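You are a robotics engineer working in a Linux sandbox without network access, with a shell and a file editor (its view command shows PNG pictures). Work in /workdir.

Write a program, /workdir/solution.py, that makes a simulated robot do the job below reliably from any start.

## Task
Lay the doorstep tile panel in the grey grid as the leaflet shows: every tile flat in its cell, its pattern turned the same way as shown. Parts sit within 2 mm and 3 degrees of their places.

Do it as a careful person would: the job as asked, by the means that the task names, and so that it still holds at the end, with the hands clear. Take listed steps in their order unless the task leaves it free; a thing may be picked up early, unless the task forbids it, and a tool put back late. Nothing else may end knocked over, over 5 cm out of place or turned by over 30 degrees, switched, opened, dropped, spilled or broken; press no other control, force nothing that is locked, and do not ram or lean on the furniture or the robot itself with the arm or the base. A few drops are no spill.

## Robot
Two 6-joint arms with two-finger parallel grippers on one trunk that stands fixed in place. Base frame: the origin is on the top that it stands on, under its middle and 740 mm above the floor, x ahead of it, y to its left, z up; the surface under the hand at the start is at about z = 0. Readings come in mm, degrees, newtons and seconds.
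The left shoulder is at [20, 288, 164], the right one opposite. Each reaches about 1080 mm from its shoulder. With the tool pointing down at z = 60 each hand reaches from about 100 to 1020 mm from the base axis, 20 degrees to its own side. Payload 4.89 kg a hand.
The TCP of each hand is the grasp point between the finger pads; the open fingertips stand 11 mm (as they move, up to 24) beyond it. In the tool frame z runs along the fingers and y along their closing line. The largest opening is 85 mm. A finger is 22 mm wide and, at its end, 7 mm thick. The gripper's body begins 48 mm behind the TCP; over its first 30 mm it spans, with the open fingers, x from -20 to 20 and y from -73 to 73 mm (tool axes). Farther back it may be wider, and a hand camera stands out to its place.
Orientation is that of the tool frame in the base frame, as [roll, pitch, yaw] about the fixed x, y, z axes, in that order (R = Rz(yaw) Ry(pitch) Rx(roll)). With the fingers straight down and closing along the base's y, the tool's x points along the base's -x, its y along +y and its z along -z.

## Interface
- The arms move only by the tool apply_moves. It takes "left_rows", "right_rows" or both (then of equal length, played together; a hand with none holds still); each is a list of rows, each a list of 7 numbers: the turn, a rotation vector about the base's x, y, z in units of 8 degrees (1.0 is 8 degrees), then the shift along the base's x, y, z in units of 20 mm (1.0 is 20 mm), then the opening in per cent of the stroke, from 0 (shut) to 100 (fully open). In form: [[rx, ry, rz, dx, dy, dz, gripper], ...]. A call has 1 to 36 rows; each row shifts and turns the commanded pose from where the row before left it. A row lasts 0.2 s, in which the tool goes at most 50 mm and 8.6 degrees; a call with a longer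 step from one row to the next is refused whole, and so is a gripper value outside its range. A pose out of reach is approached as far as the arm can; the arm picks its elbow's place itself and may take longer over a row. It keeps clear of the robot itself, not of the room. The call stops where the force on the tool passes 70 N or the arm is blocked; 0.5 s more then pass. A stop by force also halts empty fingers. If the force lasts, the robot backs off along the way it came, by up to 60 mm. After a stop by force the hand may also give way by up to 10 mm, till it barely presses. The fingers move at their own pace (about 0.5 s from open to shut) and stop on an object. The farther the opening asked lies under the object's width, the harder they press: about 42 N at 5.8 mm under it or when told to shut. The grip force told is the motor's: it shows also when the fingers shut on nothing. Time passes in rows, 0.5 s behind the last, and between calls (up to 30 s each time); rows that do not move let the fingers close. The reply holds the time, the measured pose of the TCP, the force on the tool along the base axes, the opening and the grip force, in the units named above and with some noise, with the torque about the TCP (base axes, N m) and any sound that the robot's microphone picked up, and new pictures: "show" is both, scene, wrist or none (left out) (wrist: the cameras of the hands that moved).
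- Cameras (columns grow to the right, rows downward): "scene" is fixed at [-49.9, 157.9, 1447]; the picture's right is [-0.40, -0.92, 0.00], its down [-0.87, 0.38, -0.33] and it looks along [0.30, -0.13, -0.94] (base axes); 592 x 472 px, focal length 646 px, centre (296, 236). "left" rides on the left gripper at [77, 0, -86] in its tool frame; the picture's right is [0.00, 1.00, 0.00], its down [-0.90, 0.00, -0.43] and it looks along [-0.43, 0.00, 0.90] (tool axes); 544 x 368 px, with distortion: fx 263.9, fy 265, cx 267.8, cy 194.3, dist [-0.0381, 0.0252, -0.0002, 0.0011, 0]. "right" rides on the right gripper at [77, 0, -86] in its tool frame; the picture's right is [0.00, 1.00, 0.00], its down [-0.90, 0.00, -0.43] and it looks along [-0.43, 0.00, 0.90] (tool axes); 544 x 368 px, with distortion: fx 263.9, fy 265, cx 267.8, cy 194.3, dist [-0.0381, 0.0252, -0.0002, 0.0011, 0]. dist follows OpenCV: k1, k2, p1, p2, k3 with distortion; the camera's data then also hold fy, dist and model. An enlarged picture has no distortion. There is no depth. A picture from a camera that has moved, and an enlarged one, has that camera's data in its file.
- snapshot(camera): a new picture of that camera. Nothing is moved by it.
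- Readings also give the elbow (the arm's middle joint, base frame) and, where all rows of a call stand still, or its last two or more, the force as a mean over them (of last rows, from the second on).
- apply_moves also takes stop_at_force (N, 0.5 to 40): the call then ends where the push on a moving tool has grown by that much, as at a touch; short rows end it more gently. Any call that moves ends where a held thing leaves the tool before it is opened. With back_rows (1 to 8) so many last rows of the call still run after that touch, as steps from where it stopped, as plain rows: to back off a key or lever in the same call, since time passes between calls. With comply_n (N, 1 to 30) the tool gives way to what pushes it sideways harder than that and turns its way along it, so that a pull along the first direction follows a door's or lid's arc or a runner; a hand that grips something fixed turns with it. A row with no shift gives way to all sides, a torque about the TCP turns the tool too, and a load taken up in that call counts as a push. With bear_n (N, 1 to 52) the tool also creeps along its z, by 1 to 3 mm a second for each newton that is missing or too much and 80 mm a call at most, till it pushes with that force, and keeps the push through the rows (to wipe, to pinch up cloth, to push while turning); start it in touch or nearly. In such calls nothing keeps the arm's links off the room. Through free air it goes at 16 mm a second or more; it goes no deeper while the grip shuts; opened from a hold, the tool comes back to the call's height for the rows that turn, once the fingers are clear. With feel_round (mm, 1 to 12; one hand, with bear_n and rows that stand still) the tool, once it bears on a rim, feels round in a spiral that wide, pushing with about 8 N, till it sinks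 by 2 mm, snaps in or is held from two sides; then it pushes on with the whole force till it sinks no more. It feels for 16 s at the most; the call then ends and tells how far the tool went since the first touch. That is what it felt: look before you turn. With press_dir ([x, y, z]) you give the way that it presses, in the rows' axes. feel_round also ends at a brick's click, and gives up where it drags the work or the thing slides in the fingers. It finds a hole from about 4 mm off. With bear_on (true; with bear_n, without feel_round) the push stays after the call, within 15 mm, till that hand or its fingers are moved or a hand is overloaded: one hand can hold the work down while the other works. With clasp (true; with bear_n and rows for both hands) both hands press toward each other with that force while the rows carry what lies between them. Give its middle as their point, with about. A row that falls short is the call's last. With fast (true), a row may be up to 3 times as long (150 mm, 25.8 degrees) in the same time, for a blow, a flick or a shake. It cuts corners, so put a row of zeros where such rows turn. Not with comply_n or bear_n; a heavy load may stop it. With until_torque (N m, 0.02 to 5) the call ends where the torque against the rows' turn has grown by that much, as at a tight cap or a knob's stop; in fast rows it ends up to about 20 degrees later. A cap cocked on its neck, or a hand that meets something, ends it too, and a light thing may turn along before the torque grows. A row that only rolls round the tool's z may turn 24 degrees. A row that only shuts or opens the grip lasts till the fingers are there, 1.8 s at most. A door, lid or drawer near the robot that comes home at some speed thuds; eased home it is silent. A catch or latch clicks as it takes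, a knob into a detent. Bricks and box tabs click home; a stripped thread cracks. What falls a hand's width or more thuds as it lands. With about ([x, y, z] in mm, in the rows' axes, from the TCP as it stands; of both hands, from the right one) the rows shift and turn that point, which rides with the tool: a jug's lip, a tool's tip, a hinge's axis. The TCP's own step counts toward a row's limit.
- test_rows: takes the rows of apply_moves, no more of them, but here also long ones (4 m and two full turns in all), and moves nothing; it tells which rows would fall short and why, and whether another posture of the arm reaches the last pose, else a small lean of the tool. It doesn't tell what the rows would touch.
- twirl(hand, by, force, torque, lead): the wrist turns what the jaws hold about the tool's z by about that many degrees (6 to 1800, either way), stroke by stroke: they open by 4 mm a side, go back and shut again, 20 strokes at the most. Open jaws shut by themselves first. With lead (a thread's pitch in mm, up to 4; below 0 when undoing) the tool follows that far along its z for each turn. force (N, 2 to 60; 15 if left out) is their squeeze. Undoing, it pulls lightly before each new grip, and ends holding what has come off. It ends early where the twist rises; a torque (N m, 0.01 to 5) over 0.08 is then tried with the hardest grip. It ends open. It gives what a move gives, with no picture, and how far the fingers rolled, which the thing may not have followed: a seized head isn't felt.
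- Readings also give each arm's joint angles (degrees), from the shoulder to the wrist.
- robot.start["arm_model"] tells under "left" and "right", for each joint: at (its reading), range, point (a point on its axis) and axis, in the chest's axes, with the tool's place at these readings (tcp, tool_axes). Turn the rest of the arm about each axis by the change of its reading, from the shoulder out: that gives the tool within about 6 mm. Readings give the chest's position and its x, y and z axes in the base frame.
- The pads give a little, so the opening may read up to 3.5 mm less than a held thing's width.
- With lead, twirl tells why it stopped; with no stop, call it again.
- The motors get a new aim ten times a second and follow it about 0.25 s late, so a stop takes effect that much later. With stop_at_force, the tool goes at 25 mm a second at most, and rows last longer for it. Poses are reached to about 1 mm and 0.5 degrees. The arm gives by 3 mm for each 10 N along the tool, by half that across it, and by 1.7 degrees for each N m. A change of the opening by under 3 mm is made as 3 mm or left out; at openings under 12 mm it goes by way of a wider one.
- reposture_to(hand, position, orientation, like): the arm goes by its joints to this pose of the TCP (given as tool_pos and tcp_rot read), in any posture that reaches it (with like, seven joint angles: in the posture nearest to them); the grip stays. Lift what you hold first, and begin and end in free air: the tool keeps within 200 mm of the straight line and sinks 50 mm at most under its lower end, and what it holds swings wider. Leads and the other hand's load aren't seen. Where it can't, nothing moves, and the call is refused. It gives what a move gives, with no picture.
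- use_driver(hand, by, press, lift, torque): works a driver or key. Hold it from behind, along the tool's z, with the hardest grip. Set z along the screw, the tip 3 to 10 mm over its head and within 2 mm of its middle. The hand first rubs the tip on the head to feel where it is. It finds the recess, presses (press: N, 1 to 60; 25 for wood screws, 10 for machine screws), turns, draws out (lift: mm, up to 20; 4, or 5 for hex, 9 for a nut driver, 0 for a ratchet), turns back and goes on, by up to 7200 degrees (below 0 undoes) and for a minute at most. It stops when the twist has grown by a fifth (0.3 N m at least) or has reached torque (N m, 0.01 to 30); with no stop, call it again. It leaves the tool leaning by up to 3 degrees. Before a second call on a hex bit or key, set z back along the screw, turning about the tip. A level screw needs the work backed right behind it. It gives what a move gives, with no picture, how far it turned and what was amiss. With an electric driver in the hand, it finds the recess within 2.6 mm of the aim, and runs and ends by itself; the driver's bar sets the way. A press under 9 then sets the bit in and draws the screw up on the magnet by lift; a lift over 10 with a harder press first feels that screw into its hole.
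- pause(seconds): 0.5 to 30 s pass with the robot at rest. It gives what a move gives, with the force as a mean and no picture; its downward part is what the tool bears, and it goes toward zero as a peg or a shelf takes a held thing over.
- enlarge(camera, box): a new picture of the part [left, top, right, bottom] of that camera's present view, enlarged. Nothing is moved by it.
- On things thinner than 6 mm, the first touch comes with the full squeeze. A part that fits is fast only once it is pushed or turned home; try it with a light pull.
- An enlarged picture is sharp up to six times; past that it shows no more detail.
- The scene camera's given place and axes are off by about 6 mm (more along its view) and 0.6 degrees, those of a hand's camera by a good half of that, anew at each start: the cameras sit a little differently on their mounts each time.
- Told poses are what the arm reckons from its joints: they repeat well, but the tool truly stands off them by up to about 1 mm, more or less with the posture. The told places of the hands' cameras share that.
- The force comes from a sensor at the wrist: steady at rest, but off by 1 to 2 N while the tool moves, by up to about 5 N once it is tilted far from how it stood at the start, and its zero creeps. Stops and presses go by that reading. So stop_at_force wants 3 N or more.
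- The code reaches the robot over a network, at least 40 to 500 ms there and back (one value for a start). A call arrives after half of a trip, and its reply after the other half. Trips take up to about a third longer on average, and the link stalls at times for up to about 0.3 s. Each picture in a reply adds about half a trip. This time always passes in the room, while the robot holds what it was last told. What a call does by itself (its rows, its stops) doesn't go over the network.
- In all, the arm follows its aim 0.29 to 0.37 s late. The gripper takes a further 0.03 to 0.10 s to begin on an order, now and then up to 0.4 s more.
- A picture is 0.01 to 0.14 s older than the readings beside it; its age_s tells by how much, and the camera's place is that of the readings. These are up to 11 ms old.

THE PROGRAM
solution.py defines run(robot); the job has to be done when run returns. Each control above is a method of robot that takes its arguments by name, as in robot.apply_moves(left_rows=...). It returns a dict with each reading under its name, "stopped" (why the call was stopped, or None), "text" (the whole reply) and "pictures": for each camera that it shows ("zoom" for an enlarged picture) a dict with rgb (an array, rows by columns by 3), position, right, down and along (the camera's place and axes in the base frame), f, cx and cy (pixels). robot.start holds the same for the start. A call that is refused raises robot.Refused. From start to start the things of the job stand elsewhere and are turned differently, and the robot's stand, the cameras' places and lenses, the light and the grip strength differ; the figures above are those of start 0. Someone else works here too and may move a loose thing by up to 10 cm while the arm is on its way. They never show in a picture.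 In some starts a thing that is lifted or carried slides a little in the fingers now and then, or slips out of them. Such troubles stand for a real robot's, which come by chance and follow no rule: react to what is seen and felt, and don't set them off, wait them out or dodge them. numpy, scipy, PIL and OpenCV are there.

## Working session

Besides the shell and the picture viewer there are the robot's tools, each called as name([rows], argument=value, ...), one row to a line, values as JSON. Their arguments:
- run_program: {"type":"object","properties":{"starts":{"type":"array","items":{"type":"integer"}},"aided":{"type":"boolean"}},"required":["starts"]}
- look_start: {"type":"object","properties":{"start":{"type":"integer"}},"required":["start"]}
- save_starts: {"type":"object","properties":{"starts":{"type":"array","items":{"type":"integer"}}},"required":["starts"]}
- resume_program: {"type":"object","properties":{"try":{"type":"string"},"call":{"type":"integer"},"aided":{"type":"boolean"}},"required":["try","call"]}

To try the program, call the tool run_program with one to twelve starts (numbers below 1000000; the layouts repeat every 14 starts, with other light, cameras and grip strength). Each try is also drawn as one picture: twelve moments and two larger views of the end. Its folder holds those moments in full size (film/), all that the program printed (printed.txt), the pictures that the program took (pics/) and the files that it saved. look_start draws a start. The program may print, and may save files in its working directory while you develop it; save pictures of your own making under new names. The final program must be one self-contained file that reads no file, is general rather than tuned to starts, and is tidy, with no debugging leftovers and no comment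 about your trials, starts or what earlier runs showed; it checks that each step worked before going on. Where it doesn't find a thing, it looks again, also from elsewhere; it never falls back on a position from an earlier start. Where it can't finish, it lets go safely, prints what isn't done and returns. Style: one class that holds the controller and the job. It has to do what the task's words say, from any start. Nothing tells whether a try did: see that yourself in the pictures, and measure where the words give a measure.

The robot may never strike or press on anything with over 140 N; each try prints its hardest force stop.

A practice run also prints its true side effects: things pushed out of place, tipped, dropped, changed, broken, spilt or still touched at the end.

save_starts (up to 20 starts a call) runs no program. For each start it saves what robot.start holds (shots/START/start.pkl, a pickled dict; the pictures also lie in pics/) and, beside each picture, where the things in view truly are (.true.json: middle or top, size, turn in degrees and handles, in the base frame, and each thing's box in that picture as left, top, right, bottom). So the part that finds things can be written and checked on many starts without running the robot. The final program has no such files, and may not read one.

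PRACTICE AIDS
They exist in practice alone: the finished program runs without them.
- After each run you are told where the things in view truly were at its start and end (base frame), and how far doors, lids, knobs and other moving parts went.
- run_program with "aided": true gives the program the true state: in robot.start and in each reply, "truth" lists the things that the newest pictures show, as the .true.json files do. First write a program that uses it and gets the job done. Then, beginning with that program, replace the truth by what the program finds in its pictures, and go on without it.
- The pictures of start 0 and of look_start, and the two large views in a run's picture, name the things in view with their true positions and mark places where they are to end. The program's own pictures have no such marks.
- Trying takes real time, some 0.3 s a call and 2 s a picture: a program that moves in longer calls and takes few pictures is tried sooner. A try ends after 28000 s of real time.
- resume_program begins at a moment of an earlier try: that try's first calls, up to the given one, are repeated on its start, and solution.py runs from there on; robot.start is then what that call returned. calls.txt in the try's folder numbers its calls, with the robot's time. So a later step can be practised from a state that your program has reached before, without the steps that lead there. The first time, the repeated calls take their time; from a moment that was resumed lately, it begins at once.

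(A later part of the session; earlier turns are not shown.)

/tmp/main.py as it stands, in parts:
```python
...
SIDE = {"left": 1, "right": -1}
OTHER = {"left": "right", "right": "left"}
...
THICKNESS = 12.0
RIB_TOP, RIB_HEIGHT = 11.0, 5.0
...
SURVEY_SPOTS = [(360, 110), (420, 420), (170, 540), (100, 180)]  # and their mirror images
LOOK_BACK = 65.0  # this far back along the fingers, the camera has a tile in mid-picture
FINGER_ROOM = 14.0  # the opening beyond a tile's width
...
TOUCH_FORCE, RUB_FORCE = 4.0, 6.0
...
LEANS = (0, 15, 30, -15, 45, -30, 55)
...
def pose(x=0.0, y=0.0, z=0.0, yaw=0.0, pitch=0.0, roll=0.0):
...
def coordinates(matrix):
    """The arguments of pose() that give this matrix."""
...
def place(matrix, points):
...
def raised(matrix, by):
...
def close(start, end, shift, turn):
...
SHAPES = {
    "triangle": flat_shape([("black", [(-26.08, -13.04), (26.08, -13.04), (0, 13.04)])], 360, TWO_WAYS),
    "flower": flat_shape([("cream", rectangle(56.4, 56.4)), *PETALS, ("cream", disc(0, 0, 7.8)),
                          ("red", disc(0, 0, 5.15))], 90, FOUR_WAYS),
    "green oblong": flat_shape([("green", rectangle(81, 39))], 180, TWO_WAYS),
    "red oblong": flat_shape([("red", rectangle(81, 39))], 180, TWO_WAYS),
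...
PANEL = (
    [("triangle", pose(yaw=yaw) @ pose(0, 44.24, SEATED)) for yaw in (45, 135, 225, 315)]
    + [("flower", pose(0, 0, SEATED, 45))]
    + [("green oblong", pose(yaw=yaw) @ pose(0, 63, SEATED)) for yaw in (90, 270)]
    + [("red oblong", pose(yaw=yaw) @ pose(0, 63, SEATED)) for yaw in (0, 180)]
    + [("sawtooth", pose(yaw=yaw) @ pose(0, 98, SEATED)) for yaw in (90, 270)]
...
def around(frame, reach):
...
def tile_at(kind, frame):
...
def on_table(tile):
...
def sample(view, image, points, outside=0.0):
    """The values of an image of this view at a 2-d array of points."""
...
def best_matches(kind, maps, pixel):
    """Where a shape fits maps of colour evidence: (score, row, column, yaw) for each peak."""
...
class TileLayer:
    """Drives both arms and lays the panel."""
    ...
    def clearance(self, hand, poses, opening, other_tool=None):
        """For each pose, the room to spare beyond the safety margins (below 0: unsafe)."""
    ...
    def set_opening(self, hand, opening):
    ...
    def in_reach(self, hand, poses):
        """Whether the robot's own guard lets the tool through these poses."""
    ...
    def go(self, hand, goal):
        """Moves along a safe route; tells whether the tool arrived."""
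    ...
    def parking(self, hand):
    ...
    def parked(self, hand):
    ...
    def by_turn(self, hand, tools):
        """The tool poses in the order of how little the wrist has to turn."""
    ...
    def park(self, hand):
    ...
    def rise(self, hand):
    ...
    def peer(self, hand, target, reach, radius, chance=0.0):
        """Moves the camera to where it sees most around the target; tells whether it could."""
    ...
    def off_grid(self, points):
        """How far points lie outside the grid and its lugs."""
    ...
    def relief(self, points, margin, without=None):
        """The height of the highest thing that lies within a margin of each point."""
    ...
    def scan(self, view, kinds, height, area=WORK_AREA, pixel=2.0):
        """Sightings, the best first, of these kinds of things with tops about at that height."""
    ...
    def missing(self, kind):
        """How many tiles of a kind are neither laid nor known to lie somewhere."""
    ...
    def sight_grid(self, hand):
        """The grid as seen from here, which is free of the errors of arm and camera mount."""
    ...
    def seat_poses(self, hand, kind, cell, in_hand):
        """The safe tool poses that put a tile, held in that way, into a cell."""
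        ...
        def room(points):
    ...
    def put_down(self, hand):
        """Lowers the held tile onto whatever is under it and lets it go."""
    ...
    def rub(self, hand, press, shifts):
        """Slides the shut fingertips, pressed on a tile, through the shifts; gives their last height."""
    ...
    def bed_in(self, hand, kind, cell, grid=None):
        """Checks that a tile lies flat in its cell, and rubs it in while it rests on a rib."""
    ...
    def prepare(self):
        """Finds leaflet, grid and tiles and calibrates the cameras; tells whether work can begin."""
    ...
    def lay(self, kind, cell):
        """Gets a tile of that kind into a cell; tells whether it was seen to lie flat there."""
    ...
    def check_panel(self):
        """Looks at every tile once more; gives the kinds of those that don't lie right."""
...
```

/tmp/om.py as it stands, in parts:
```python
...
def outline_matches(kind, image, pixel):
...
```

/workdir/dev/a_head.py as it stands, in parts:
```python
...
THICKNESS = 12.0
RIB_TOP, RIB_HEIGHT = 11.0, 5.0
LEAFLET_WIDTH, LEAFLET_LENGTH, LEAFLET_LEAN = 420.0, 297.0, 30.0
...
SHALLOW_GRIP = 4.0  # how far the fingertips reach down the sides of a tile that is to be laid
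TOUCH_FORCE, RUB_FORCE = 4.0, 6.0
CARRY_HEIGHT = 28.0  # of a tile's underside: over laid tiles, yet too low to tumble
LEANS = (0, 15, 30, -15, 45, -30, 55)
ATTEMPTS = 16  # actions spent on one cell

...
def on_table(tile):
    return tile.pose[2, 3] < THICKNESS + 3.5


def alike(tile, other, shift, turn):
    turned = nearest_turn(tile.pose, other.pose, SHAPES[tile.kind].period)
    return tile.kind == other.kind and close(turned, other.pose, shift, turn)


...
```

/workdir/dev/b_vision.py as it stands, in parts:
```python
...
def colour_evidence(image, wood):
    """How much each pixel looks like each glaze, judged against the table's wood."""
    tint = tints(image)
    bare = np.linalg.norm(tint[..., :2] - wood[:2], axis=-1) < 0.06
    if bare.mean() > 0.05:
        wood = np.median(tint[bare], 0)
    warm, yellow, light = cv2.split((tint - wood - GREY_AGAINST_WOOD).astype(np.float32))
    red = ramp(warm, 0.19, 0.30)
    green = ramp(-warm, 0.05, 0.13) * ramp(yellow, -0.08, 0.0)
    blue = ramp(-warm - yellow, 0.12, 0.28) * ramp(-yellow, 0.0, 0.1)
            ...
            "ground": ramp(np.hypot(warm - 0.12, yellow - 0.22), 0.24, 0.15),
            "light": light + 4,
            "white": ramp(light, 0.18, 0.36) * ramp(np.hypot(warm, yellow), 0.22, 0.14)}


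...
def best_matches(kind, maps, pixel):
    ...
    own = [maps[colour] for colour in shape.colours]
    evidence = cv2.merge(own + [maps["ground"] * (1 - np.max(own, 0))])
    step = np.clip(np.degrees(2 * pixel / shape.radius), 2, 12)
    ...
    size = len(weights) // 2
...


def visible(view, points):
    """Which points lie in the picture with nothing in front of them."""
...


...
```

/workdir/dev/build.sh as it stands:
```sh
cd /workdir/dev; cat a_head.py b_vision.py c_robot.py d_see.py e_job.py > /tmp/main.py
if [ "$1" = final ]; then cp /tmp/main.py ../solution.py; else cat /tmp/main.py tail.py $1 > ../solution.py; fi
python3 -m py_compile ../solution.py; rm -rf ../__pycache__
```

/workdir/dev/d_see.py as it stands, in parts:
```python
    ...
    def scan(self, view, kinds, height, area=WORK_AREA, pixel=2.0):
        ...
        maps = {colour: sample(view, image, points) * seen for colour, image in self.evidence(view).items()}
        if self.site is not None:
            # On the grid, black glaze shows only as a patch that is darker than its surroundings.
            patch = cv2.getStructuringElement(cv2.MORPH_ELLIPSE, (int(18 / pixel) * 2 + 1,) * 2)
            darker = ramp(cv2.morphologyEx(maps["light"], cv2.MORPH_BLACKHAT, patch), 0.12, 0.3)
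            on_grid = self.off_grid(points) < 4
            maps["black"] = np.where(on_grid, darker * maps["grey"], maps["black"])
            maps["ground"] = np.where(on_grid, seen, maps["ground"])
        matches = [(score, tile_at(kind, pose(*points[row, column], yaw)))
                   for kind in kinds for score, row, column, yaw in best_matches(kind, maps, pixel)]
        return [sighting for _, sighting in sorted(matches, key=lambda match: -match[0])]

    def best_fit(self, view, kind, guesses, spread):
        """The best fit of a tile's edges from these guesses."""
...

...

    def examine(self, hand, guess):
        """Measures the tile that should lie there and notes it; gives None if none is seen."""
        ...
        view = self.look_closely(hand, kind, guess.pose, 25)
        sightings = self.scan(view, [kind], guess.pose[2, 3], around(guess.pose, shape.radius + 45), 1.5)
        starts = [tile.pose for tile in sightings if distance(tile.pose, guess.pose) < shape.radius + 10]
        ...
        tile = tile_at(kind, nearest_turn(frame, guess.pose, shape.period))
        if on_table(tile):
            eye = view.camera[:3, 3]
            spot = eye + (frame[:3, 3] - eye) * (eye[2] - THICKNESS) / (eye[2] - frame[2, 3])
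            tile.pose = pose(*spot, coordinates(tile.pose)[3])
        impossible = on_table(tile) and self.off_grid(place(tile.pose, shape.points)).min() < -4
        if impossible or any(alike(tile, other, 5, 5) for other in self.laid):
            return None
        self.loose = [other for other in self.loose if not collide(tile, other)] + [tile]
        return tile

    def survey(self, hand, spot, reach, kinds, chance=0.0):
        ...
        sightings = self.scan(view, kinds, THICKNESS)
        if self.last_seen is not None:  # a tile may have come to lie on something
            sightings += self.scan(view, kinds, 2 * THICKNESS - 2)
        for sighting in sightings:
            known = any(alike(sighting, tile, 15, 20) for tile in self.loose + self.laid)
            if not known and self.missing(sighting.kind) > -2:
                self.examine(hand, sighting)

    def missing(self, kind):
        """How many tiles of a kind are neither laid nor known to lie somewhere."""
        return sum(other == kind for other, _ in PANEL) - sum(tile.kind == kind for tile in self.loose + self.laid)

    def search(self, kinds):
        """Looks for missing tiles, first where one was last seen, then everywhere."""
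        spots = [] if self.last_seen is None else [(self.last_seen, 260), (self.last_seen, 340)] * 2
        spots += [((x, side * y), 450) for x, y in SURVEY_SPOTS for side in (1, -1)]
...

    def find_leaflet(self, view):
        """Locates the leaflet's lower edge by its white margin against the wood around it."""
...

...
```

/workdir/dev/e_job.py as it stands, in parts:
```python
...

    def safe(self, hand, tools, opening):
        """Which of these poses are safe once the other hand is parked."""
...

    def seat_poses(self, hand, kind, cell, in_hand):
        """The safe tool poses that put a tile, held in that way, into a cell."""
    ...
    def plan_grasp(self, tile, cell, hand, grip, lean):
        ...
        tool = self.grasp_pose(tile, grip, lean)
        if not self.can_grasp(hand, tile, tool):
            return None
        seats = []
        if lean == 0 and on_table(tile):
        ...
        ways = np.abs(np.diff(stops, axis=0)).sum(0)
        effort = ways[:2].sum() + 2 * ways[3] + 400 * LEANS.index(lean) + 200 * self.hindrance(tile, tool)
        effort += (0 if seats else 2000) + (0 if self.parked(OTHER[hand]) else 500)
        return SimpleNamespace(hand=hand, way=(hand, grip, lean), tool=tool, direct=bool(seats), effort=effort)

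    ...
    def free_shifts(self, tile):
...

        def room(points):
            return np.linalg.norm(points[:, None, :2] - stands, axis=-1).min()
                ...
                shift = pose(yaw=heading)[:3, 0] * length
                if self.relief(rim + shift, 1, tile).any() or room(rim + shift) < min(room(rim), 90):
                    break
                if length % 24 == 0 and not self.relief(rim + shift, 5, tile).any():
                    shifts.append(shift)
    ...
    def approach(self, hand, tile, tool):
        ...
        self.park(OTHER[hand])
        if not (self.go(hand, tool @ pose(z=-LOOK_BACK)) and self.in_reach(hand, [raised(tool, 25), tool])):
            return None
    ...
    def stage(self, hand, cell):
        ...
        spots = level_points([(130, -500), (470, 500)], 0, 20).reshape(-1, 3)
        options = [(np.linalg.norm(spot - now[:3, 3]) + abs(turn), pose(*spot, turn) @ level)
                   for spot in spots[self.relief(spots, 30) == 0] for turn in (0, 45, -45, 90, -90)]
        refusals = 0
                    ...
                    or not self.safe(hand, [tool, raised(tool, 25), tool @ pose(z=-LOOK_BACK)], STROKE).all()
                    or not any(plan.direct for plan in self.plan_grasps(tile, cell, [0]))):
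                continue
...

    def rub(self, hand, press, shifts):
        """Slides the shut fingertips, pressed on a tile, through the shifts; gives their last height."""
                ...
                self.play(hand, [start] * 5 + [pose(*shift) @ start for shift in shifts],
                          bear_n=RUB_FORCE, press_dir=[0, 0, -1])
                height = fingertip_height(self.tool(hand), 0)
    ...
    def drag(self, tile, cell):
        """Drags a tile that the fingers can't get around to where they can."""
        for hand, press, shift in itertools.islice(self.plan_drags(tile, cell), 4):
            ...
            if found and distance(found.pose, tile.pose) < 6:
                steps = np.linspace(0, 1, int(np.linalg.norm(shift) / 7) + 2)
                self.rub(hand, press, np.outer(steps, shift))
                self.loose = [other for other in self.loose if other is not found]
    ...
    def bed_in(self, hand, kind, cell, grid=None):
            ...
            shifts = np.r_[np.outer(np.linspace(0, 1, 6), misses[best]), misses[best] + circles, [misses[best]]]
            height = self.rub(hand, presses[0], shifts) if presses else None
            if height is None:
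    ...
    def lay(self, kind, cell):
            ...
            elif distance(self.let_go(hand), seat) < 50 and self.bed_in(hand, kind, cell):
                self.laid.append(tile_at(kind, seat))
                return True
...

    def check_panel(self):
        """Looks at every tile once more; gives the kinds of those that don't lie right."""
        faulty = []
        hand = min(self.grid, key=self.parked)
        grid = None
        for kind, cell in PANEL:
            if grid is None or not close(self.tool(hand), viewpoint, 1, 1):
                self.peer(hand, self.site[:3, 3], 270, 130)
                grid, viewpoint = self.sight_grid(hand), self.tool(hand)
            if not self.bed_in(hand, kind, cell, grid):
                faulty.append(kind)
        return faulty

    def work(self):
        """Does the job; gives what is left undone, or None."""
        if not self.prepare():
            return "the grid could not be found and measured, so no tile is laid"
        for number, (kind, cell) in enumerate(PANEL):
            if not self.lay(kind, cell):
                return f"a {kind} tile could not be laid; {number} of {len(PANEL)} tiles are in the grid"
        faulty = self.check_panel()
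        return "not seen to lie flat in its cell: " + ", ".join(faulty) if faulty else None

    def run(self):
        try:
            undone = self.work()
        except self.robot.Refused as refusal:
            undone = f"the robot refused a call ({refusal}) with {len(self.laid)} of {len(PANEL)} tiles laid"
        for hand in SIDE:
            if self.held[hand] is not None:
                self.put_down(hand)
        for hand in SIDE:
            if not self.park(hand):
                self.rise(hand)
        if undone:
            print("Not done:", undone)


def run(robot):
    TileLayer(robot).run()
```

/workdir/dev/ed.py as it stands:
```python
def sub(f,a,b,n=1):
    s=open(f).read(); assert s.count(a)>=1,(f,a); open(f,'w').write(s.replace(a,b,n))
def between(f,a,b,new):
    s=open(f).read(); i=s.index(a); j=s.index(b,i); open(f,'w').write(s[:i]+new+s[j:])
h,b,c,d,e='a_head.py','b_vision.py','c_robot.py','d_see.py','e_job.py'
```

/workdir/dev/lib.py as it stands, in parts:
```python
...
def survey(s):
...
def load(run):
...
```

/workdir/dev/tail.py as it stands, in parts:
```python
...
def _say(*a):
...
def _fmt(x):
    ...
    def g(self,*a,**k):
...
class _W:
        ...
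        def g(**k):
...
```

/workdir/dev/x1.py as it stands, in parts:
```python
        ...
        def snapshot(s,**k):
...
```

View /tmp/a.png

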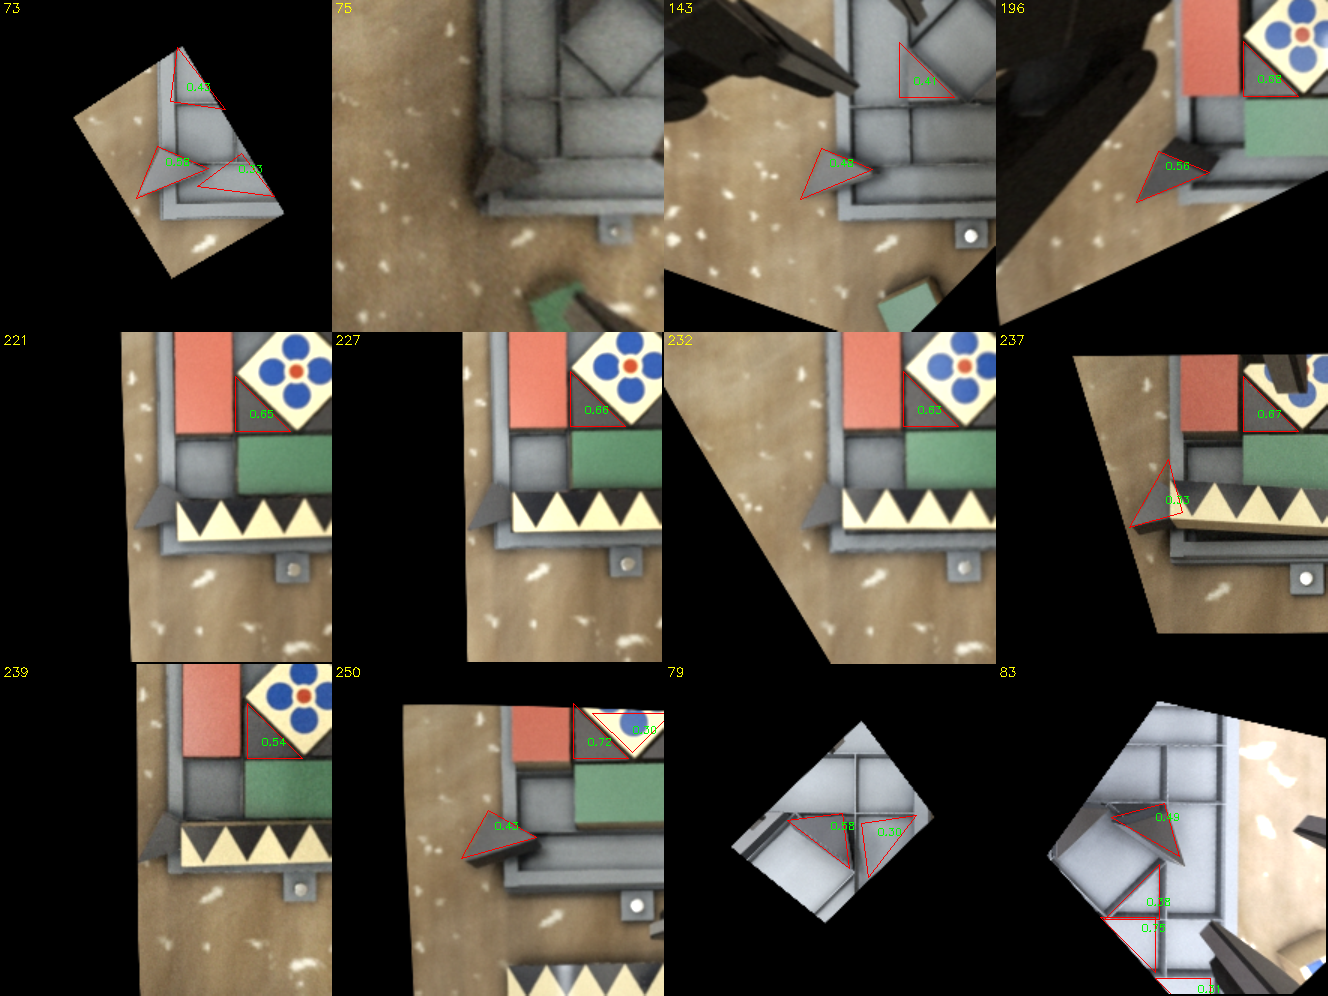

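```bash
cd /workdir/dev && python3 - <<'E'
exec(open('ed.py').read())
sub(b,'''def visible(view, points):''','''def outline_matches(kind, image, seen, pixel):
    """Like best_matches, but for a plain tile's edges alone, whatever its colour."""
    shape = SHAPES[kind]
    size = int(shape.radius / pixel) + 2
    light = cv2.GaussianBlur(np.log(image + 8), (0, 0), 0.7)
    slopes = np.stack([cv2.Sobel(light, -1, dx, 1 - dx) / (8 * pixel) for dx in (1, 0)], -1)
    slopes *= cv2.erode(seen.astype(np.uint8), np.ones((5, 5)))[..., None, None]

    @functools.cache
    def steps(facing):
        if facing is None:
            step = np.where(seen, np.linalg.norm(slopes, axis=(2, 3)), 1)
        else:
            across, along = np.moveaxis(np.linalg.norm(slopes @ pose(yaw=facing)[:2, :2], axis=2), -1, 0)
            step = cv2.dilate((across - 1.5 * along).clip(0), np.ones((3, 3)))
        return np.pad(step / (step + 0.05), size)

    def mean_step(points, facing=None):
        offsets = np.rint(points[:, :2] / pixel).astype(int) + size
        return sum(steps(facing)[y:y + len(seen), x:x + len(seen[0])] for x, y in offsets) / len(points)

    middle = shape.corners.mean(0)
    inner = np.r_[0.3 * (shape.points[::3] - middle), 0.65 * (shape.points[::2] - middle)] + middle
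    facings = np.degrees(np.arctan2(shape.normals[:, 1], shape.normals[:, 0])).round()
    yaws, scores = np.arange(0, shape.period, 7.5), []
    for yaw in yaws:
        rim = place(pose(yaw=yaw), shape.points)
        sides = [mean_step(rim[facings == facing], (facing + yaw) % 180) for facing in set(facings)]
        scores.append((np.min(sides, 0) + np.mean(sides, 0)) / 2 - mean_step(place(pose(yaw=yaw), inner)))
    best, turn = np.max(scores, 0), yaws[np.argmax(scores, 0)]
    peaks = (best > 0.3) & (best == cv2.dilate(best, np.ones((int(size * 0.7),) * 2)))
    return [(best[row, column], row, column, turn[row, column]) for row, column in np.argwhere(peaks)]


def visible(view, points):''')
sub(b,'''            "light": light + 4,
''','')
between(d,'''        if self.site is not None:
            # On the grid, black''','''    def best_fit''','''        if self.site is not None:
            on_grid = self.off_grid(points) < 4
            maps["black"] *= ~on_grid | ("triangle" not in kinds)
            maps["ground"] = np.where(on_grid, seen, maps["ground"])
        matches = [(kind, *match) for kind in kinds for match in best_matches(kind, maps, pixel)]
        if "triangle" in kinds and height > TABLE_TILE_TOP:  # its gloss can look as grey as the grid
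            image = sample(view, view.image, points)
            matches += [("triangle", *match) for match in outline_matches("triangle", image, seen, pixel)]
        matches.sort(key=lambda match: -match[1])
        return [tile_at(kind, pose(*points[row, column], yaw)) for kind, _, row, column, yaw in matches]

''')
sub(h,'''RIB_TOP, RIB_HEIGHT''','''TABLE_TILE_TOP = 15.5  # a tile whose top is higher than this lies on something
RIB_TOP, RIB_HEIGHT''')
sub(h,"tile.pose[2, 3] < THICKNESS + 3.5","tile.pose[2, 3] < TABLE_TILE_TOP")
sub(h,'''def alike(tile''','''def seen_at(height, view, tile):
    """The level tile at that height which would show in the same spot of the picture."""
    eye, middle = view.camera[:3, 3], tile.pose[:3, 3]
    spot = eye + (middle - eye) * (eye[2] - height) / (eye[2] - middle[2])
    return tile_at(tile.kind, pose(*spot, coordinates(tile.pose)[3]))


def alike(tile''')
between(d,'''        if on_table(tile):
            eye''','''        self.loose = [other for other in self.loose if not collide''','''        if on_table(tile):
            tile = seen_at(THICKNESS, view, tile)
        impossible = on_table(tile) and self.off_grid(place(tile.pose, shape.points)).min() < -4
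        if impossible or self.is_laid(view, tile):
            return None
''')
sub(d,'''    def examine(self''','''    def is_laid(self, view, tile):
        """Whether what the view shows is just one of the laid tiles."""
        return any(alike(seen_at(other.pose[2, 3], view, tile), other, 6, 12) for other in self.laid)

    def examine(self''')
between(d,'''        if self.last_seen is not None:  # a tile may''','''    def missing''','''        if self.last_seen is not None:  # a tile may have come to lie on something
            area = around(pose(*spot[:2]), 0.5 * reach)
            sightings += self.scan(view, kinds, RIB_TOP + THICKNESS, area, reach / 220)
        for sighting in sightings:
            known = self.is_laid(view, sighting) or any(alike(sighting, tile, 15, 20) for tile in self.loose)
            if not known and self.missing(sighting.kind) > -2:
                self.examine(hand, sighting)

''')
between(d,'''        spots = [] if self.last_seen''','''    def find_leaflet''','''        tours = [((x, side * y), 450) for x, y in SURVEY_SPOTS for side in (1, -1)]
        if self.last_seen is not None:
            near = [(self.last_seen, reach) for reach in (240, 300, 240, 300)]
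            tours = near + tours + [(self.site[:3, 3], 280)] * 3
        for number, (spot, reach) in enumerate(tours):
            kinds = [kind for kind in kinds if self.missing(kind) > 0]
            if not kinds:
                break
            hands = sorted(self.grid, key=lambda hand: -SIDE[hand] * spot[1])
            either = reach < 450 and abs(spot[1]) < 250
            self.survey(hands[number % len(hands) if either else 0], spot, reach, kinds, 0.25 * (number > 0))

''')
sub(d,"around(guess.pose, shape.radius + 45), 1.5)","around(guess.pose, shape.radius + 45), 1.2)")
# planning: prefer room to spare
between(e,'''    def safe(self''','''    def seat_poses''','''    def room(self, hand, tools, opening):
        """The clearance of these poses once the other hand is parked."""
        return self.clearance(hand, tools, opening, self.parking(OTHER[hand]))

    def safe(self, hand, tools, opening):
        return self.room(hand, tools, opening) > 0

''')
between(e,'''        if not self.can_grasp''','''        seats = []''','''        room = self.room(hand, [tool, raised(tool, 25), tool @ pose(z=-LOOK_BACK)],
                         SHAPES[tile.kind].width + FINGER_ROOM).min()
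        hindrance = self.hindrance(tile, tool) if room > 0 else np.inf
        if hindrance > (2.5 if on_table(tile) else THICKNESS - 3):
            return None
''')
sub(e,'''400 * LEANS.index(lean) + 200 * self.hindrance(tile, tool)
        effort += (0 if seats else 2000) + (0 if self.parked(OTHER[hand]) else 500)
        return SimpleNamespace(hand=hand, way=(hand, grip, lean), tool=tool, direct=bool(seats), effort=effort)''','''400 * LEANS.index(lean) + 200 * hindrance + 50 * max(10 - room, 0)
        effort += (0 if seats else 2000) + (0 if self.parked(OTHER[hand]) else 500)
        return SimpleNamespace(hand=hand, way=(hand, grip, lean), tool=tool, room=room,
                               direct=bool(seats), effort=effort)''')
sub(e,'''        def room(points):''','''        def from_stands(points):''')
sub(e,"room(rim + shift) < min(room(rim), 90)","from_stands(rim + shift) < min(from_stands(rim), 90)")
sub(e,'''        options = [(np.linalg.norm(spot - now[:3, 3]) + abs(turn), pose(*spot, turn) @ level)
                   for spot in spots[self.relief(spots, 30) == 0] for turn in (0, 45, -45, 90, -90)]''','''        spots = spots[(self.relief(spots, 30) == 0) & (np.hypot(*(spots - now[:3, 3]).T[:2]) > 35)]
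        options = [(np.linalg.norm(spot - now[:3, 3]) + abs(turn), pose(*spot, turn) @ level)
                   for spot in spots for turn in (0, 45, -45, 90, -90)]''')
sub(e,"or not any(plan.direct for plan in","or not any(plan.direct and plan.room > 10 for plan in")
sub(e,"self.in_reach(hand, [raised(tool, 25), tool])","self.in_reach(hand, [raised(tool, 25), raised(tool, -3)])")
sub(e,'''        """Drags a tile that the fingers can't get around to where they can."""''','''        """Drags a tile that the fingers can't get around one stroke toward where they can."""''')
sub(e,'''                steps = np.linspace(0, 1, int(np.linalg.norm(shift) / 7) + 2)
                self.rub(hand, press, np.outer(steps, shift))''','''                shift = shift * DRAG_STROKE / np.linalg.norm(shift)
                self.rub(hand, press, np.outer(np.linspace(0, 1, 10), shift), DRAG_FORCE)''')
sub(e,"def rub(self, hand, press, shifts):","def rub(self, hand, press, shifts, force):")
sub(e,"bear_n=RUB_FORCE,","bear_n=force,")
sub(e,"self.rub(hand, presses[0], shifts)","self.rub(hand, presses[0], shifts, RUB_FORCE)")
sub(e,"length % 24 == 0","length % DRAG_STROKE == 0")
sub(h,"TOUCH_FORCE, RUB_FORCE = 4.0, 6.0","TOUCH_FORCE, RUB_FORCE, DRAG_FORCE = 4.0, 6.0, 9.0\nDRAG_STROKE = 24")
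sub(h,"ATTEMPTS = 16  # actions spent on one cell","ATTEMPTS = 20  # actions spent on one cell in one round\nROUNDS = 3")
sub(e,"self.laid.append(tile_at(kind, seat))","self.laid.append(SimpleNamespace(kind=kind, pose=seat, cell=cell))")
between(e,'''    def check_panel''','''def run(robot)''','''    def check_panel(self):
        """Looks at every laid tile once more, and strikes off those that don't lie right."""
        hand, viewpoint = min(self.grid, key=self.parked), None
        for tile in list(self.laid):
            if viewpoint is None or not close(self.tool(hand), viewpoint, 1, 1):
                self.peer(hand, self.site[:3, 3], 270, 130)
                grid, viewpoint = self.sight_grid(hand), self.tool(hand)
            if not self.bed_in(hand, tile.kind, tile.cell, grid):
                self.laid = [other for other in self.laid if other is not tile]
                self.last_seen = tile.pose[:3, 3]

    def open_cells(self):
        return [(kind, cell) for kind, cell in PANEL if not any(tile.cell is cell for tile in self.laid)]

    def work(self):
        """Fills the cells in the leaflet's order, then checks them and mends what is amiss."""
        if not self.prepare():
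            print("The grid could not be found and measured.")
            return
        for _ in range(ROUNDS):
            for kind, cell in self.open_cells():
                if not self.lay(kind, cell):
                    break
            self.check_panel()
            if not self.open_cells():
                return

    def clear_hands(self):
        for hand in SIDE:
            if self.held[hand] is not None:
                self.put_down(hand)
        for hand in SIDE:
            if not self.park(hand):
                self.rise(hand)

    def run(self):
        for stage in (self.work, self.clear_hands):
            try:
                stage()
            except self.robot.Refused as refusal:
                print("The robot refused a call:", refusal)
        if self.open_cells():
            print("Not laid:", ", ".join(kind for kind, _ in self.open_cells()))


''')
E
cat > x3.py <<'E'
_rng=np.random.default_rng(int(_tm.time()*1000)%100000+__import__('os').getpid());_ins=TileLayer.insert;_dropped=set()
def _ins2(self,hand,cell):
    held=self.held[hand];key=cell.tobytes()
    if key in _dropped or _rng.random()>(1 if held.kind=='triangle' else .6):
        _dropped.add(key);return _ins(self,hand,cell)
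    _dropped.add(key)
    tool=raised(self.by_turn(hand,self.seat_poses(hand,held.kind,cell,held.in_hand))[0],22)
    for k in range(20):
        r=_rng.choice([3,20,60,100]);g=pose(*_rng.normal(size=2)*r)@tool@pose(yaw=_rng.normal()*r*.6)
        if self.off_grid(g[:3,3])<15 and self.go(hand,g): break
    _say('STRESS DROP',held.kind,_fmt(self.tool(hand)@held.in_hand),r)
    w=SHAPES[held.kind].width;self.set_opening(hand,w+4);self.set_opening(hand,w-10)
    T=self.robot.snapshot(camera=hand).get('truth') or []
    _say('  truth',[(x['centre'],x['yaw']) for x in T if np.hypot(*(self.tool(hand)[:2,3]-x['centre'][:2]))<45 and held.kind.split()[0] in x['name']])
    return False
TileLayer.insert=_ins2
E
sh build.sh x3.py; python3 plan_test.py 0 7 13; cat > /tmp/t4.py <<'E'
exec(open('/workdir/dev/lib.py').read())
DATA=pickle.load(open('/tmp/drop.pkl','rb'))
st=pickle.load(open('/workdir/shots/0/start.pkl','rb'))
class R: start=st
t=TileLayer(R)
for run,i,v,Fr,site in [DATA[k] for k in (0,1,2,4,5,6,12,26,27,28,32)]:
    t.site=site;t0=time.time()
    S=t.scan(v,['triangle'],23,around(Fr,120),240/220)
    print(i,coordinates(Fr)[:4],[coordinates(s.pose)[[0,1,3]].round().tolist() for s in S],'%.1f'%(time.time()-t0))
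E
python3 /tmp/t4.py
```

```text
0 trian:30 | trian:30 | green[85, 286] DRAG left [-120.   30.] [-23.  -6.] 1s
7 trian:30 | trian[124, 507] DRAG left [45. 45.] [ 93. -25.] 2s | green:15 | sawto:30 | fan:30
13 trian:15 | trian[126, 15] DRAG left [ 0. 15.] [23.  6.] 0s | red o:15 | sawto:15 | sawto:30 | fan:15
71 [229.86 174.97  23.   161.  ] [[230.0, 175.0, 158.0]] 0.6
72 [229.86 174.97  23.   161.  ] [[230.0, 175.0, 158.0]] 0.3
73 [229.86 174.97  23.   161.  ] [[230.0, 175.0, 158.0]] 0.3
75 [229.86 174.97  23.   161.  ] [] 0.5
95 [229.86 174.97  23.   161.  ] [[231.0, 175.0, 165.0]] 0.5
143 [229.86 174.97  23.   161.  ] [[231.0, 176.0, 158.0], [287.0, 122.0, 45.0]] 0.4
196 [229.86 174.97  23.   161.  ] [[294.0, 119.0, 45.0], [324.0, 110.0, 0.0]] 0.3
250 [226.28 178.83  23.   163.  ] [[220.0, 192.0, -56.0], [287.0, 125.0, 45.0], [225.0, 180.0, 165.0]] 0.6
78 [ 348.12  -37.55   24.   -146.  ] [[350.0, -36.0, -142.0], [299.0, 24.0, 45.0], [356.0, 24.0, -45.0]] 0.4
79 [ 348.12  -37.55   24.   -146.  ] [[349.0, -38.0, -142.0]] 0.3
83 [ 348.12  -37.55   24.   -146.  ] [[344.0, -44.0, -150.0], [337.0, 13.0, -45.0]] 0.3
```

```bash
cd /workdir/dev && python3 - <<'E'
exec(open('ed.py').read())
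sub(b,'maps["ground"] * (1 - np.max(own, 0))','maps["ground"] * (1 - own[0])')
between(d,'''            maps["black"] *= ~on_grid''','''        matches.sort(''','''            maps["black"] *= ~on_grid | (height > TABLE_TILE_TOP)
            maps["ground"] = np.where(on_grid, seen, maps["ground"])
        matches = []
        for kind in kinds:
            if kind == "triangle" and height > TABLE_TILE_TOP:  # its gloss can look as grey as the grid
                found = outline_matches(kind, sample(view, view.image, points), seen, pixel)
            else:
                found = best_matches(kind, maps, pixel)
            matches += [(kind, *match) for match in found]
''')
E
sh build.sh x3.py; python3 /tmp/t4.py | cut -c1-150
```

```text
71 [229.86 174.97  23.   161.  ] [[230.0, 175.0, 158.0]] 0.6
72 [229.86 174.97  23.   161.  ] [[230.0, 175.0, 158.0]] 0.3
73 [229.86 174.97  23.   161.  ] [[230.0, 175.0, 158.0]] 0.4
75 [229.86 174.97  23.   161.  ] [] 0.5
95 [229.86 174.97  23.   161.  ] [[231.0, 175.0, 165.0]] 0.4
143 [229.86 174.97  23.   161.  ] [[231.0, 176.0, 158.0], [287.0, 122.0, 45.0]] 0.5
196 [229.86 174.97  23.   161.  ] [[294.0, 119.0, 45.0], [324.0, 110.0, 0.0]] 0.4
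250 [226.28 178.83  23.   163.  ] [[287.0, 125.0, 45.0], [225.0, 180.0, 165.0]] 0.4
78 [ 348.12  -37.55   24.   -146.  ] [[350.0, -36.0, -142.0], [299.0, 24.0, 45.0], [356.0, 24.0, -45.0]] 0.4
79 [ 348.12  -37.55   24.   -146.  ] [[349.0, -38.0, -142.0]] 0.3
83 [ 348.12  -37.55   24.   -146.  ] [[344.0, -44.0, -150.0], [337.0, 13.0, -45.0]] 0.3
```

run_program(starts=[16,17,19,22,23,25], aided=true)

```text
start 16: the program ran to its end; ended at 9409 s after 5409 calls; force stops 0; side effects: none; picture: runs/014_start16/film.png
truly, at the start (base frame, mm): flower tile middle [201.0, -390.0, 6.0], turned -58.0 degrees; black triangle tile middle [153.0, -41.0, 6.0], turned -76.0 degrees; black triangle tile middle [167.0, 57.0, 6.0], turned -127.0 degrees; black triangle tile middle [422.0, -274.0, 6.0], turned 174.0 degrees; black triangle tile middle [236.0, -293.0, 6.0], turned -94.0 degrees; red oblong tile middle [326.0, 78.0, 6.0], turned 14.0 degrees; green oblong tile middle [93.0, -142.0, 6.0], turned 26.0 degrees; red oblong tile middle [510.0, -446.0, 6.0], turned -171.0 degrees; green oblong tile middle [255.0, 354.0, 6.0], turned -158.0 degrees; blue fan tile middle [467.0, -87.0, 6.0], turned 64.0 degrees; blue fan tile middle [581.0, 185.0, 6.0], turned 165.0 degrees; blue fan tile middle [31.0, -231.0, 6.0], turned -58.0 degrees; blue fan tile middle [480.0, -165.0, 6.0], turned 52.0 degrees; sawtooth border tile middle [330.0, -500.0, 6.0], turned 84.0 degrees; sawtooth border tile middle [243.0, 186.0, 6.0], turned -121.0 degrees; leaflet middle [636.0, -84.0, 133.0], turned -90.0 degrees
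truly, at the end (base frame, mm): flower tile middle [201.0, -390.0, 6.0], turned -58.0 degrees; black triangle tile middle [343.0, -133.0, 12.0], turned -90.0 degrees; black triangle tile middle [295.0, -102.0, 28.0], turned -41.0 degrees; black triangle tile middle [297.0, -132.0, 12.0], turned 180.0 degrees; black triangle tile middle [343.0, -88.0, 12.0], turned 0.0 degrees; red oblong tile middle [326.0, 78.0, 6.0], turned 14.0 degrees; green oblong tile middle [93.0, -142.0, 6.0], turned 26.0 degrees; red oblong tile middle [510.0, -446.0, 6.0], turned -171.0 degrees; blue fan tile middle [467.0, -87.0, 6.0], turned 64.0 degrees; blue fan tile middle [581.0, 185.0, 6.0], turned 165.0 degrees; blue fan tile middle [31.0, -231.0, 6.0], turned -58.0 degrees; blue fan tile middle [480.0, -165.0, 6.0], turned 52.0 degrees; sawtooth border tile middle [330.0, -500.0, 6.0], turned 84.0 degrees; sawtooth border tile middle [243.0, 186.0, 6.0], turned -121.0 degrees
Not laid: triangle, triangle, flower, green oblong, green oblong, red oblong, red oblong, sawtooth, sawtooth, fan, fan, fan, fan

start 17: the program ran to its end; ended at 2745 s after 1617 calls; force stops 0; side effects: none; picture: runs/014_start17/film.png
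truly, at the start (base frame, mm): flower tile middle [405.0, -247.0, 6.0], turned 55.0 degrees; black triangle tile middle [8.0, 240.0, 6.0], turned -54.0 degrees; black triangle tile middle [187.0, -173.0, 6.0], turned -156.0 degrees; red oblong tile middle [-15.0, 122.0, 6.0], turned -63.0 degrees; green oblong tile middle [289.0, -188.0, 6.0], turned -26.0 degrees; red oblong tile middle [389.0, -371.0, 6.0], turned 18.0 degrees; green oblong tile middle [194.0, 436.0, 6.0], turned 76.0 degrees; blue fan tile middle [408.0, -24.0, 6.0], turned -79.0 degrees; blue fan tile middle [415.0, 135.0, 6.0], turned 138.0 degrees; blue fan tile middle [200.0, -349.0, 6.0], turned -36.0 degrees; blue fan tile middle [461.0, 384.0, 6.0], turned 57.0 degrees; sawtooth border tile middle [142.0, -282.0, 6.0], turned 83.0 degrees; sawtooth border tile middle [369.0, 341.0, 6.0], turned -2.0 degrees; leaflet middle [570.0, 28.0, 133.0], turned -91.0 degrees
truly, at the end (base frame, mm): flower tile middle [270.0, 40.0, 12.0], turned 45.0 degrees; black triangle tile middle [248.0, 62.0, 12.0], turned 90.0 degrees; black triangle tile middle [292.0, 17.0, 12.0], turned -90.0 degrees; black triangle tile middle [248.0, 17.0, 12.0], turned 180.0 degrees; black triangle tile middle [293.0, 63.0, 12.0], turned 0.0 degrees; red oblong tile middle [207.0, 39.0, 12.0], turned -90.0 degrees; green oblong tile middle [270.0, -23.0, 12.0], turned 0.0 degrees; red oblong tile middle [333.0, 40.0, 12.0], turned 90.0 degrees; green oblong tile middle [270.0, 103.0, 12.0], turned -180.0 degrees; blue fan tile middle [207.0, -23.0, 12.0], turned -180.0 degrees; blue fan tile middle [207.0, 103.0, 12.0], turned 90.0 degrees; blue fan tile middle [333.0, 103.0, 12.0], turned 0.0 degrees; blue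 fan tile middle [333.0, -23.0, 12.0], turned -90.0 degrees; sawtooth border tile middle [270.0, 138.0, 12.0], turned 90.0 degrees; sawtooth border tile middle [270.0, -59.0, 12.0], turned -90.0 degrees

start 19: the program ran to its end; ended at 1532 s after 1014 calls; force stops 0; side effects: none; picture: runs/014_start19/film.png
truly, at the start (base frame, mm): flower tile middle [328.0, -203.0, 6.0], turned -3.0 degrees; black triangle tile middle [324.0, 248.0, 6.0], turned -132.0 degrees; black triangle tile middle [457.0, 288.0, 6.0], turned 40.0 degrees; black triangle tile middle [238.0, -245.0, 6.0], turned 71.0 degrees; black triangle tile middle [315.0, -109.0, 6.0], turned -146.0 degrees; red oblong tile middle [350.0, 499.0, 6.0], turned 82.0 degrees; green oblong tile middle [464.0, -56.0, 6.0], turned 39.0 degrees; red oblong tile middle [108.0, 91.0, 6.0], turned -13.0 degrees; green oblong tile middle [479.0, 54.0, 6.0], turned -31.0 degrees; blue fan tile middle [390.0, 294.0, 6.0], turned 83.0 degrees; blue fan tile middle [405.0, -165.0, 6.0], turned -146.0 degrees; blue fan tile middle [395.0, 218.0, 6.0], turned 161.0 degrees; sawtooth border tile middle [333.0, -355.0, 6.0], turned 94.0 degrees; sawtooth border tile middle [288.0, 362.0, 6.0], turned 78.0 degrees; leaflet middle [643.0, 23.0, 133.0], turned -89.0 degrees
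truly, at the end (base frame, mm): flower tile middle [320.0, 40.0, 12.0], turned -45.0 degrees; black triangle tile middle [297.0, 17.0, 12.0], turned 180.0 degrees; black triangle tile middle [343.0, 17.0, 12.0], turned -90.0 degrees; black triangle tile middle [343.0, 63.0, 12.0], turned 0.0 degrees; black triangle tile middle [297.0, 62.0, 12.0], turned 90.0 degrees; red oblong tile middle [257.0, 40.0, 12.0], turned 90.0 degrees; green oblong tile middle [320.0, 103.0, 12.0], turned 0.0 degrees; red oblong tile middle [383.0, 40.0, 12.0], turned -90.0 degrees; green oblong tile middle [320.0, -23.0, 12.0], turned 0.0 degrees; blue fan tile middle [383.0, 103.0, 12.0], turned 0.0 degrees; blue fan tile middle [257.0, 103.0, 12.0], turned 90.0 degrees; blue fan tile middle [383.0, -23.0, 12.0], turned -90.0 degrees; blue fan tile middle [257.0, -23.0, 12.0], turned 180.0 degrees; sawtooth border tile middle [320.0, -58.0, 12.0], turned -90.0 degrees; sawtooth border tile middle [320.0, 138.0, 12.0], turned 90.0 degrees

start 22: the program ran to its end; ended at 2032 s after 1535 calls; force stops 0; side effects: none; picture: runs/014_start22/film.png
truly, at the start (base frame, mm): flower tile middle [444.0, -179.0, 6.0], turned 149.0 degrees; black triangle tile middle [167.0, 228.0, 6.0], turned 88.0 degrees; black triangle tile middle [71.0, 296.0, 6.0], turned 22.0 degrees; black triangle tile middle [468.0, 88.0, 6.0], turned 92.0 degrees; black triangle tile middle [193.0, 4.0, 6.0], turned 90.0 degrees; red oblong tile middle [117.0, 93.0, 6.0], turned 158.0 degrees; green oblong tile middle [233.0, -145.0, 6.0], turned -150.0 degrees; red oblong tile middle [273.0, -263.0, 6.0], turned 41.0 degrees; green oblong tile middle [330.0, 257.0, 6.0],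 turned 115.0 degrees; blue fan tile middle [474.0, 466.0, 6.0], turned -69.0 degrees; blue fan tile middle [172.0, 173.0, 6.0], turned -4.0 degrees; blue fan tile middle [466.0, -71.0, 6.0], turned 12.0 degrees; blue fan tile middle [444.0, 258.0, 6.0], turned -20.0 degrees; sawtooth border tile middle [354.0, -394.0, 6.0], turned 92.0 degrees; sawtooth border tile middle [255.0, 304.0, 6.0], turned 1.0 degrees; leaflet middle [637.0, 55.0, 133.0], turned -85.0 degrees
truly, at the end (base frame, mm): flower tile middle [320.0, 40.0, 12.0], turned 135.0 degrees; black triangle tile middle [343.0, 62.0, 12.0], turned 0.0 degrees; black triangle tile middle [297.0, 62.0, 12.0], turned 90.0 degrees; black triangle tile middle [343.0, 17.0, 12.0], turned -91.0 degrees; black triangle tile middle [297.0, 17.0, 12.0], turned 180.0 degrees; red oblong tile middle [313.0, 50.0, 24.0], turned 115.0 degrees; green oblong tile middle [320.0, 103.0, 12.0], turned -180.0 degrees; red oblong tile middle [257.0, 40.0, 12.0], turned 89.0 degrees; green oblong tile middle [320.0, -23.0, 12.0], turned 180.0 degrees; blue fan tile middle [383.0, 103.0, 12.0], turned 0.0 degrees; blue fan tile middle [257.0, 103.0, 12.0], turned 90.0 degrees; blue fan tile middle [257.0, -23.0, 12.0], turned 180.0 degrees; blue fan tile middle [383.0, -23.0, 12.0], turned -91.0 degrees; sawtooth border tile middle [320.0, -58.0, 12.0], turned -90.0 degrees; sawtooth border tile middle [320.0, 138.0, 12.0], turned 90.0 degrees
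Not laid: triangle, triangle, flower, red oblong

start 23: the program ran to its end; ended at 4989 s after 3013 calls; force stops 0; side effects: none; picture: runs/014_start23/film.png
truly, at the start (base frame, mm): flower tile middle [414.0, -208.0, 6.0], turned -43.0 degrees; black triangle tile middle [206.0, 225.0, 6.0], turned -165.0 degrees; black triangle tile middle [117.0, 51.0, 6.0], turned 125.0 degrees; black triangle tile middle [139.0, -87.0, 6.0], turned 73.0 degrees; black triangle tile middle [243.0, -352.0, 6.0], turned -101.0 degrees; red oblong tile middle [220.0, -207.0, 6.0], turned -170.0 degrees; green oblong tile middle [348.0, 338.0, 6.0], turned 180.0 degrees; blue fan tile middle [396.0, 200.0, 6.0], turned -118.0 degrees; blue fan tile middle [553.0, 292.0, 6.0], turned 12.0 degrees; blue fan tile middle [426.0, 19.0, 6.0], turned -80.0 degrees; sawtooth border tile middle [383.0, -383.0, 6.0], turned -13.0 degrees; sawtooth border tile middle [316.0, 487.0, 6.0], turned 13.0 degrees; leaflet middle [588.0, 13.0, 133.0], turned -91.0 degrees
truly, at the end (base frame, mm): flower tile middle [414.0, -208.0, 6.0], turned -43.0 degrees; black triangle tile middle [293.0, 18.0, 12.0], turned -90.0 degrees; black triangle tile middle [273.0, 98.0, 15.0], turned -70.0 degrees; black triangle tile middle [247.0, 17.0, 12.0], turned -180.0 degrees; black triangle tile middle [293.0, 61.0, 12.0], turned 0.0 degrees; red oblong tile middle [65.0, 293.0, 6.0], turned -60.0 degrees; green oblong tile middle [-6.0, -245.0, 6.0], turned -86.0 degrees; green oblong tile middle [348.0, 338.0, 6.0], turned 180.0 degrees; blue fan tile middle [396.0, 200.0, 6.0], turned -118.0 degrees; blue fan tile middle [553.0, 292.0, 6.0], turned 12.0 degrees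; blue fan tile middle [65.0, -299.0, 6.0], turned -27.0 degrees; blue fan tile middle [426.0, 19.0, 6.0], turned -80.0 degrees; sawtooth border tile middle [277.0, 146.0, 17.0], turned 155.0 degrees; sawtooth border tile middle [316.0, 487.0, 6.0], turned 13.0 degrees
Not laid: triangle, triangle, flower, green oblong, green oblong, red oblong, red oblong, sawtooth, sawtooth, fan, fan, fan, fan

start 25: the program ran to its end; ended at 1834 s after 1206 calls; force stops 0; side effects: none; picture: runs/014_start25/film.png
truly, at the start (base frame, mm): flower tile middle [465.0, -97.0, 6.0], turned -177.0 degrees; black triangle tile middle [136.0, -19.0, 6.0], turned -110.0 degrees; black triangle tile middle [481.0, 267.0, 6.0], turned 11.0 degrees; black triangle tile middle [283.0, -266.0, 6.0], turned -31.0 degrees; black triangle tile middle [480.0, 79.0, 6.0], turned 145.0 degrees; red oblong tile middle [523.0, 421.0, 6.0], turned -14.0 degrees; green oblong tile middle [262.0, -191.0, 6.0], turned -23.0 degrees; red oblong tile middle [155.0, -227.0, 6.0], turned -95.0 degrees; green oblong tile middle [247.0, 224.0, 6.0], turned 174.0 degrees; blue fan tile middle [300.0, -384.0, 6.0], turned -16.0 degrees; blue fan tile middle [392.0, 217.0, 6.0], turned -142.0 degrees; sawtooth border tile middle [461.0, -321.0, 6.0], turned -70.0 degrees; sawtooth border tile middle [241.0, 406.0, 6.0], turned -69.0 degrees; leaflet middle [645.0, -11.0, 133.0], turned -91.0 degrees
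truly, at the end (base frame, mm): flower tile middle [320.0, 40.0, 12.0], turned -135.0 degrees; black triangle tile middle [297.0, 17.0, 12.0], turned 180.0 degrees; black triangle tile middle [297.0, 62.0, 12.0], turned 90.0 degrees; black triangle tile middle [343.0, 63.0, 12.0], turned 0.0 degrees; black triangle tile middle [343.0, 17.0, 12.0], turned -90.0 degrees; red oblong tile middle [257.0, 40.0, 12.0], turned -90.0 degrees; green oblong tile middle [320.0, 103.0, 12.0], turned 0.0 degrees; red oblong tile middle [383.0, 40.0, 12.0], turned -89.0 degrees; green oblong tile middle [320.0, -23.0, 12.0], turned -180.0 degrees; blue fan tile middle [257.0, -23.0, 12.0], turned -179.0 degrees; blue fan tile middle [383.0, -23.0, 12.0], turned -90.0 degrees; blue fan tile middle [383.0, 103.0, 12.0], turned -1.0 degrees; blue fan tile middle [257.0, 103.0, 12.0], turned 90.0 degrees; sawtooth border tile middle [320.0, -58.0, 12.0], turned -90.0 degrees; sawtooth border tile middle [320.0, 138.0, 12.0], turned 90.0 degrees
```

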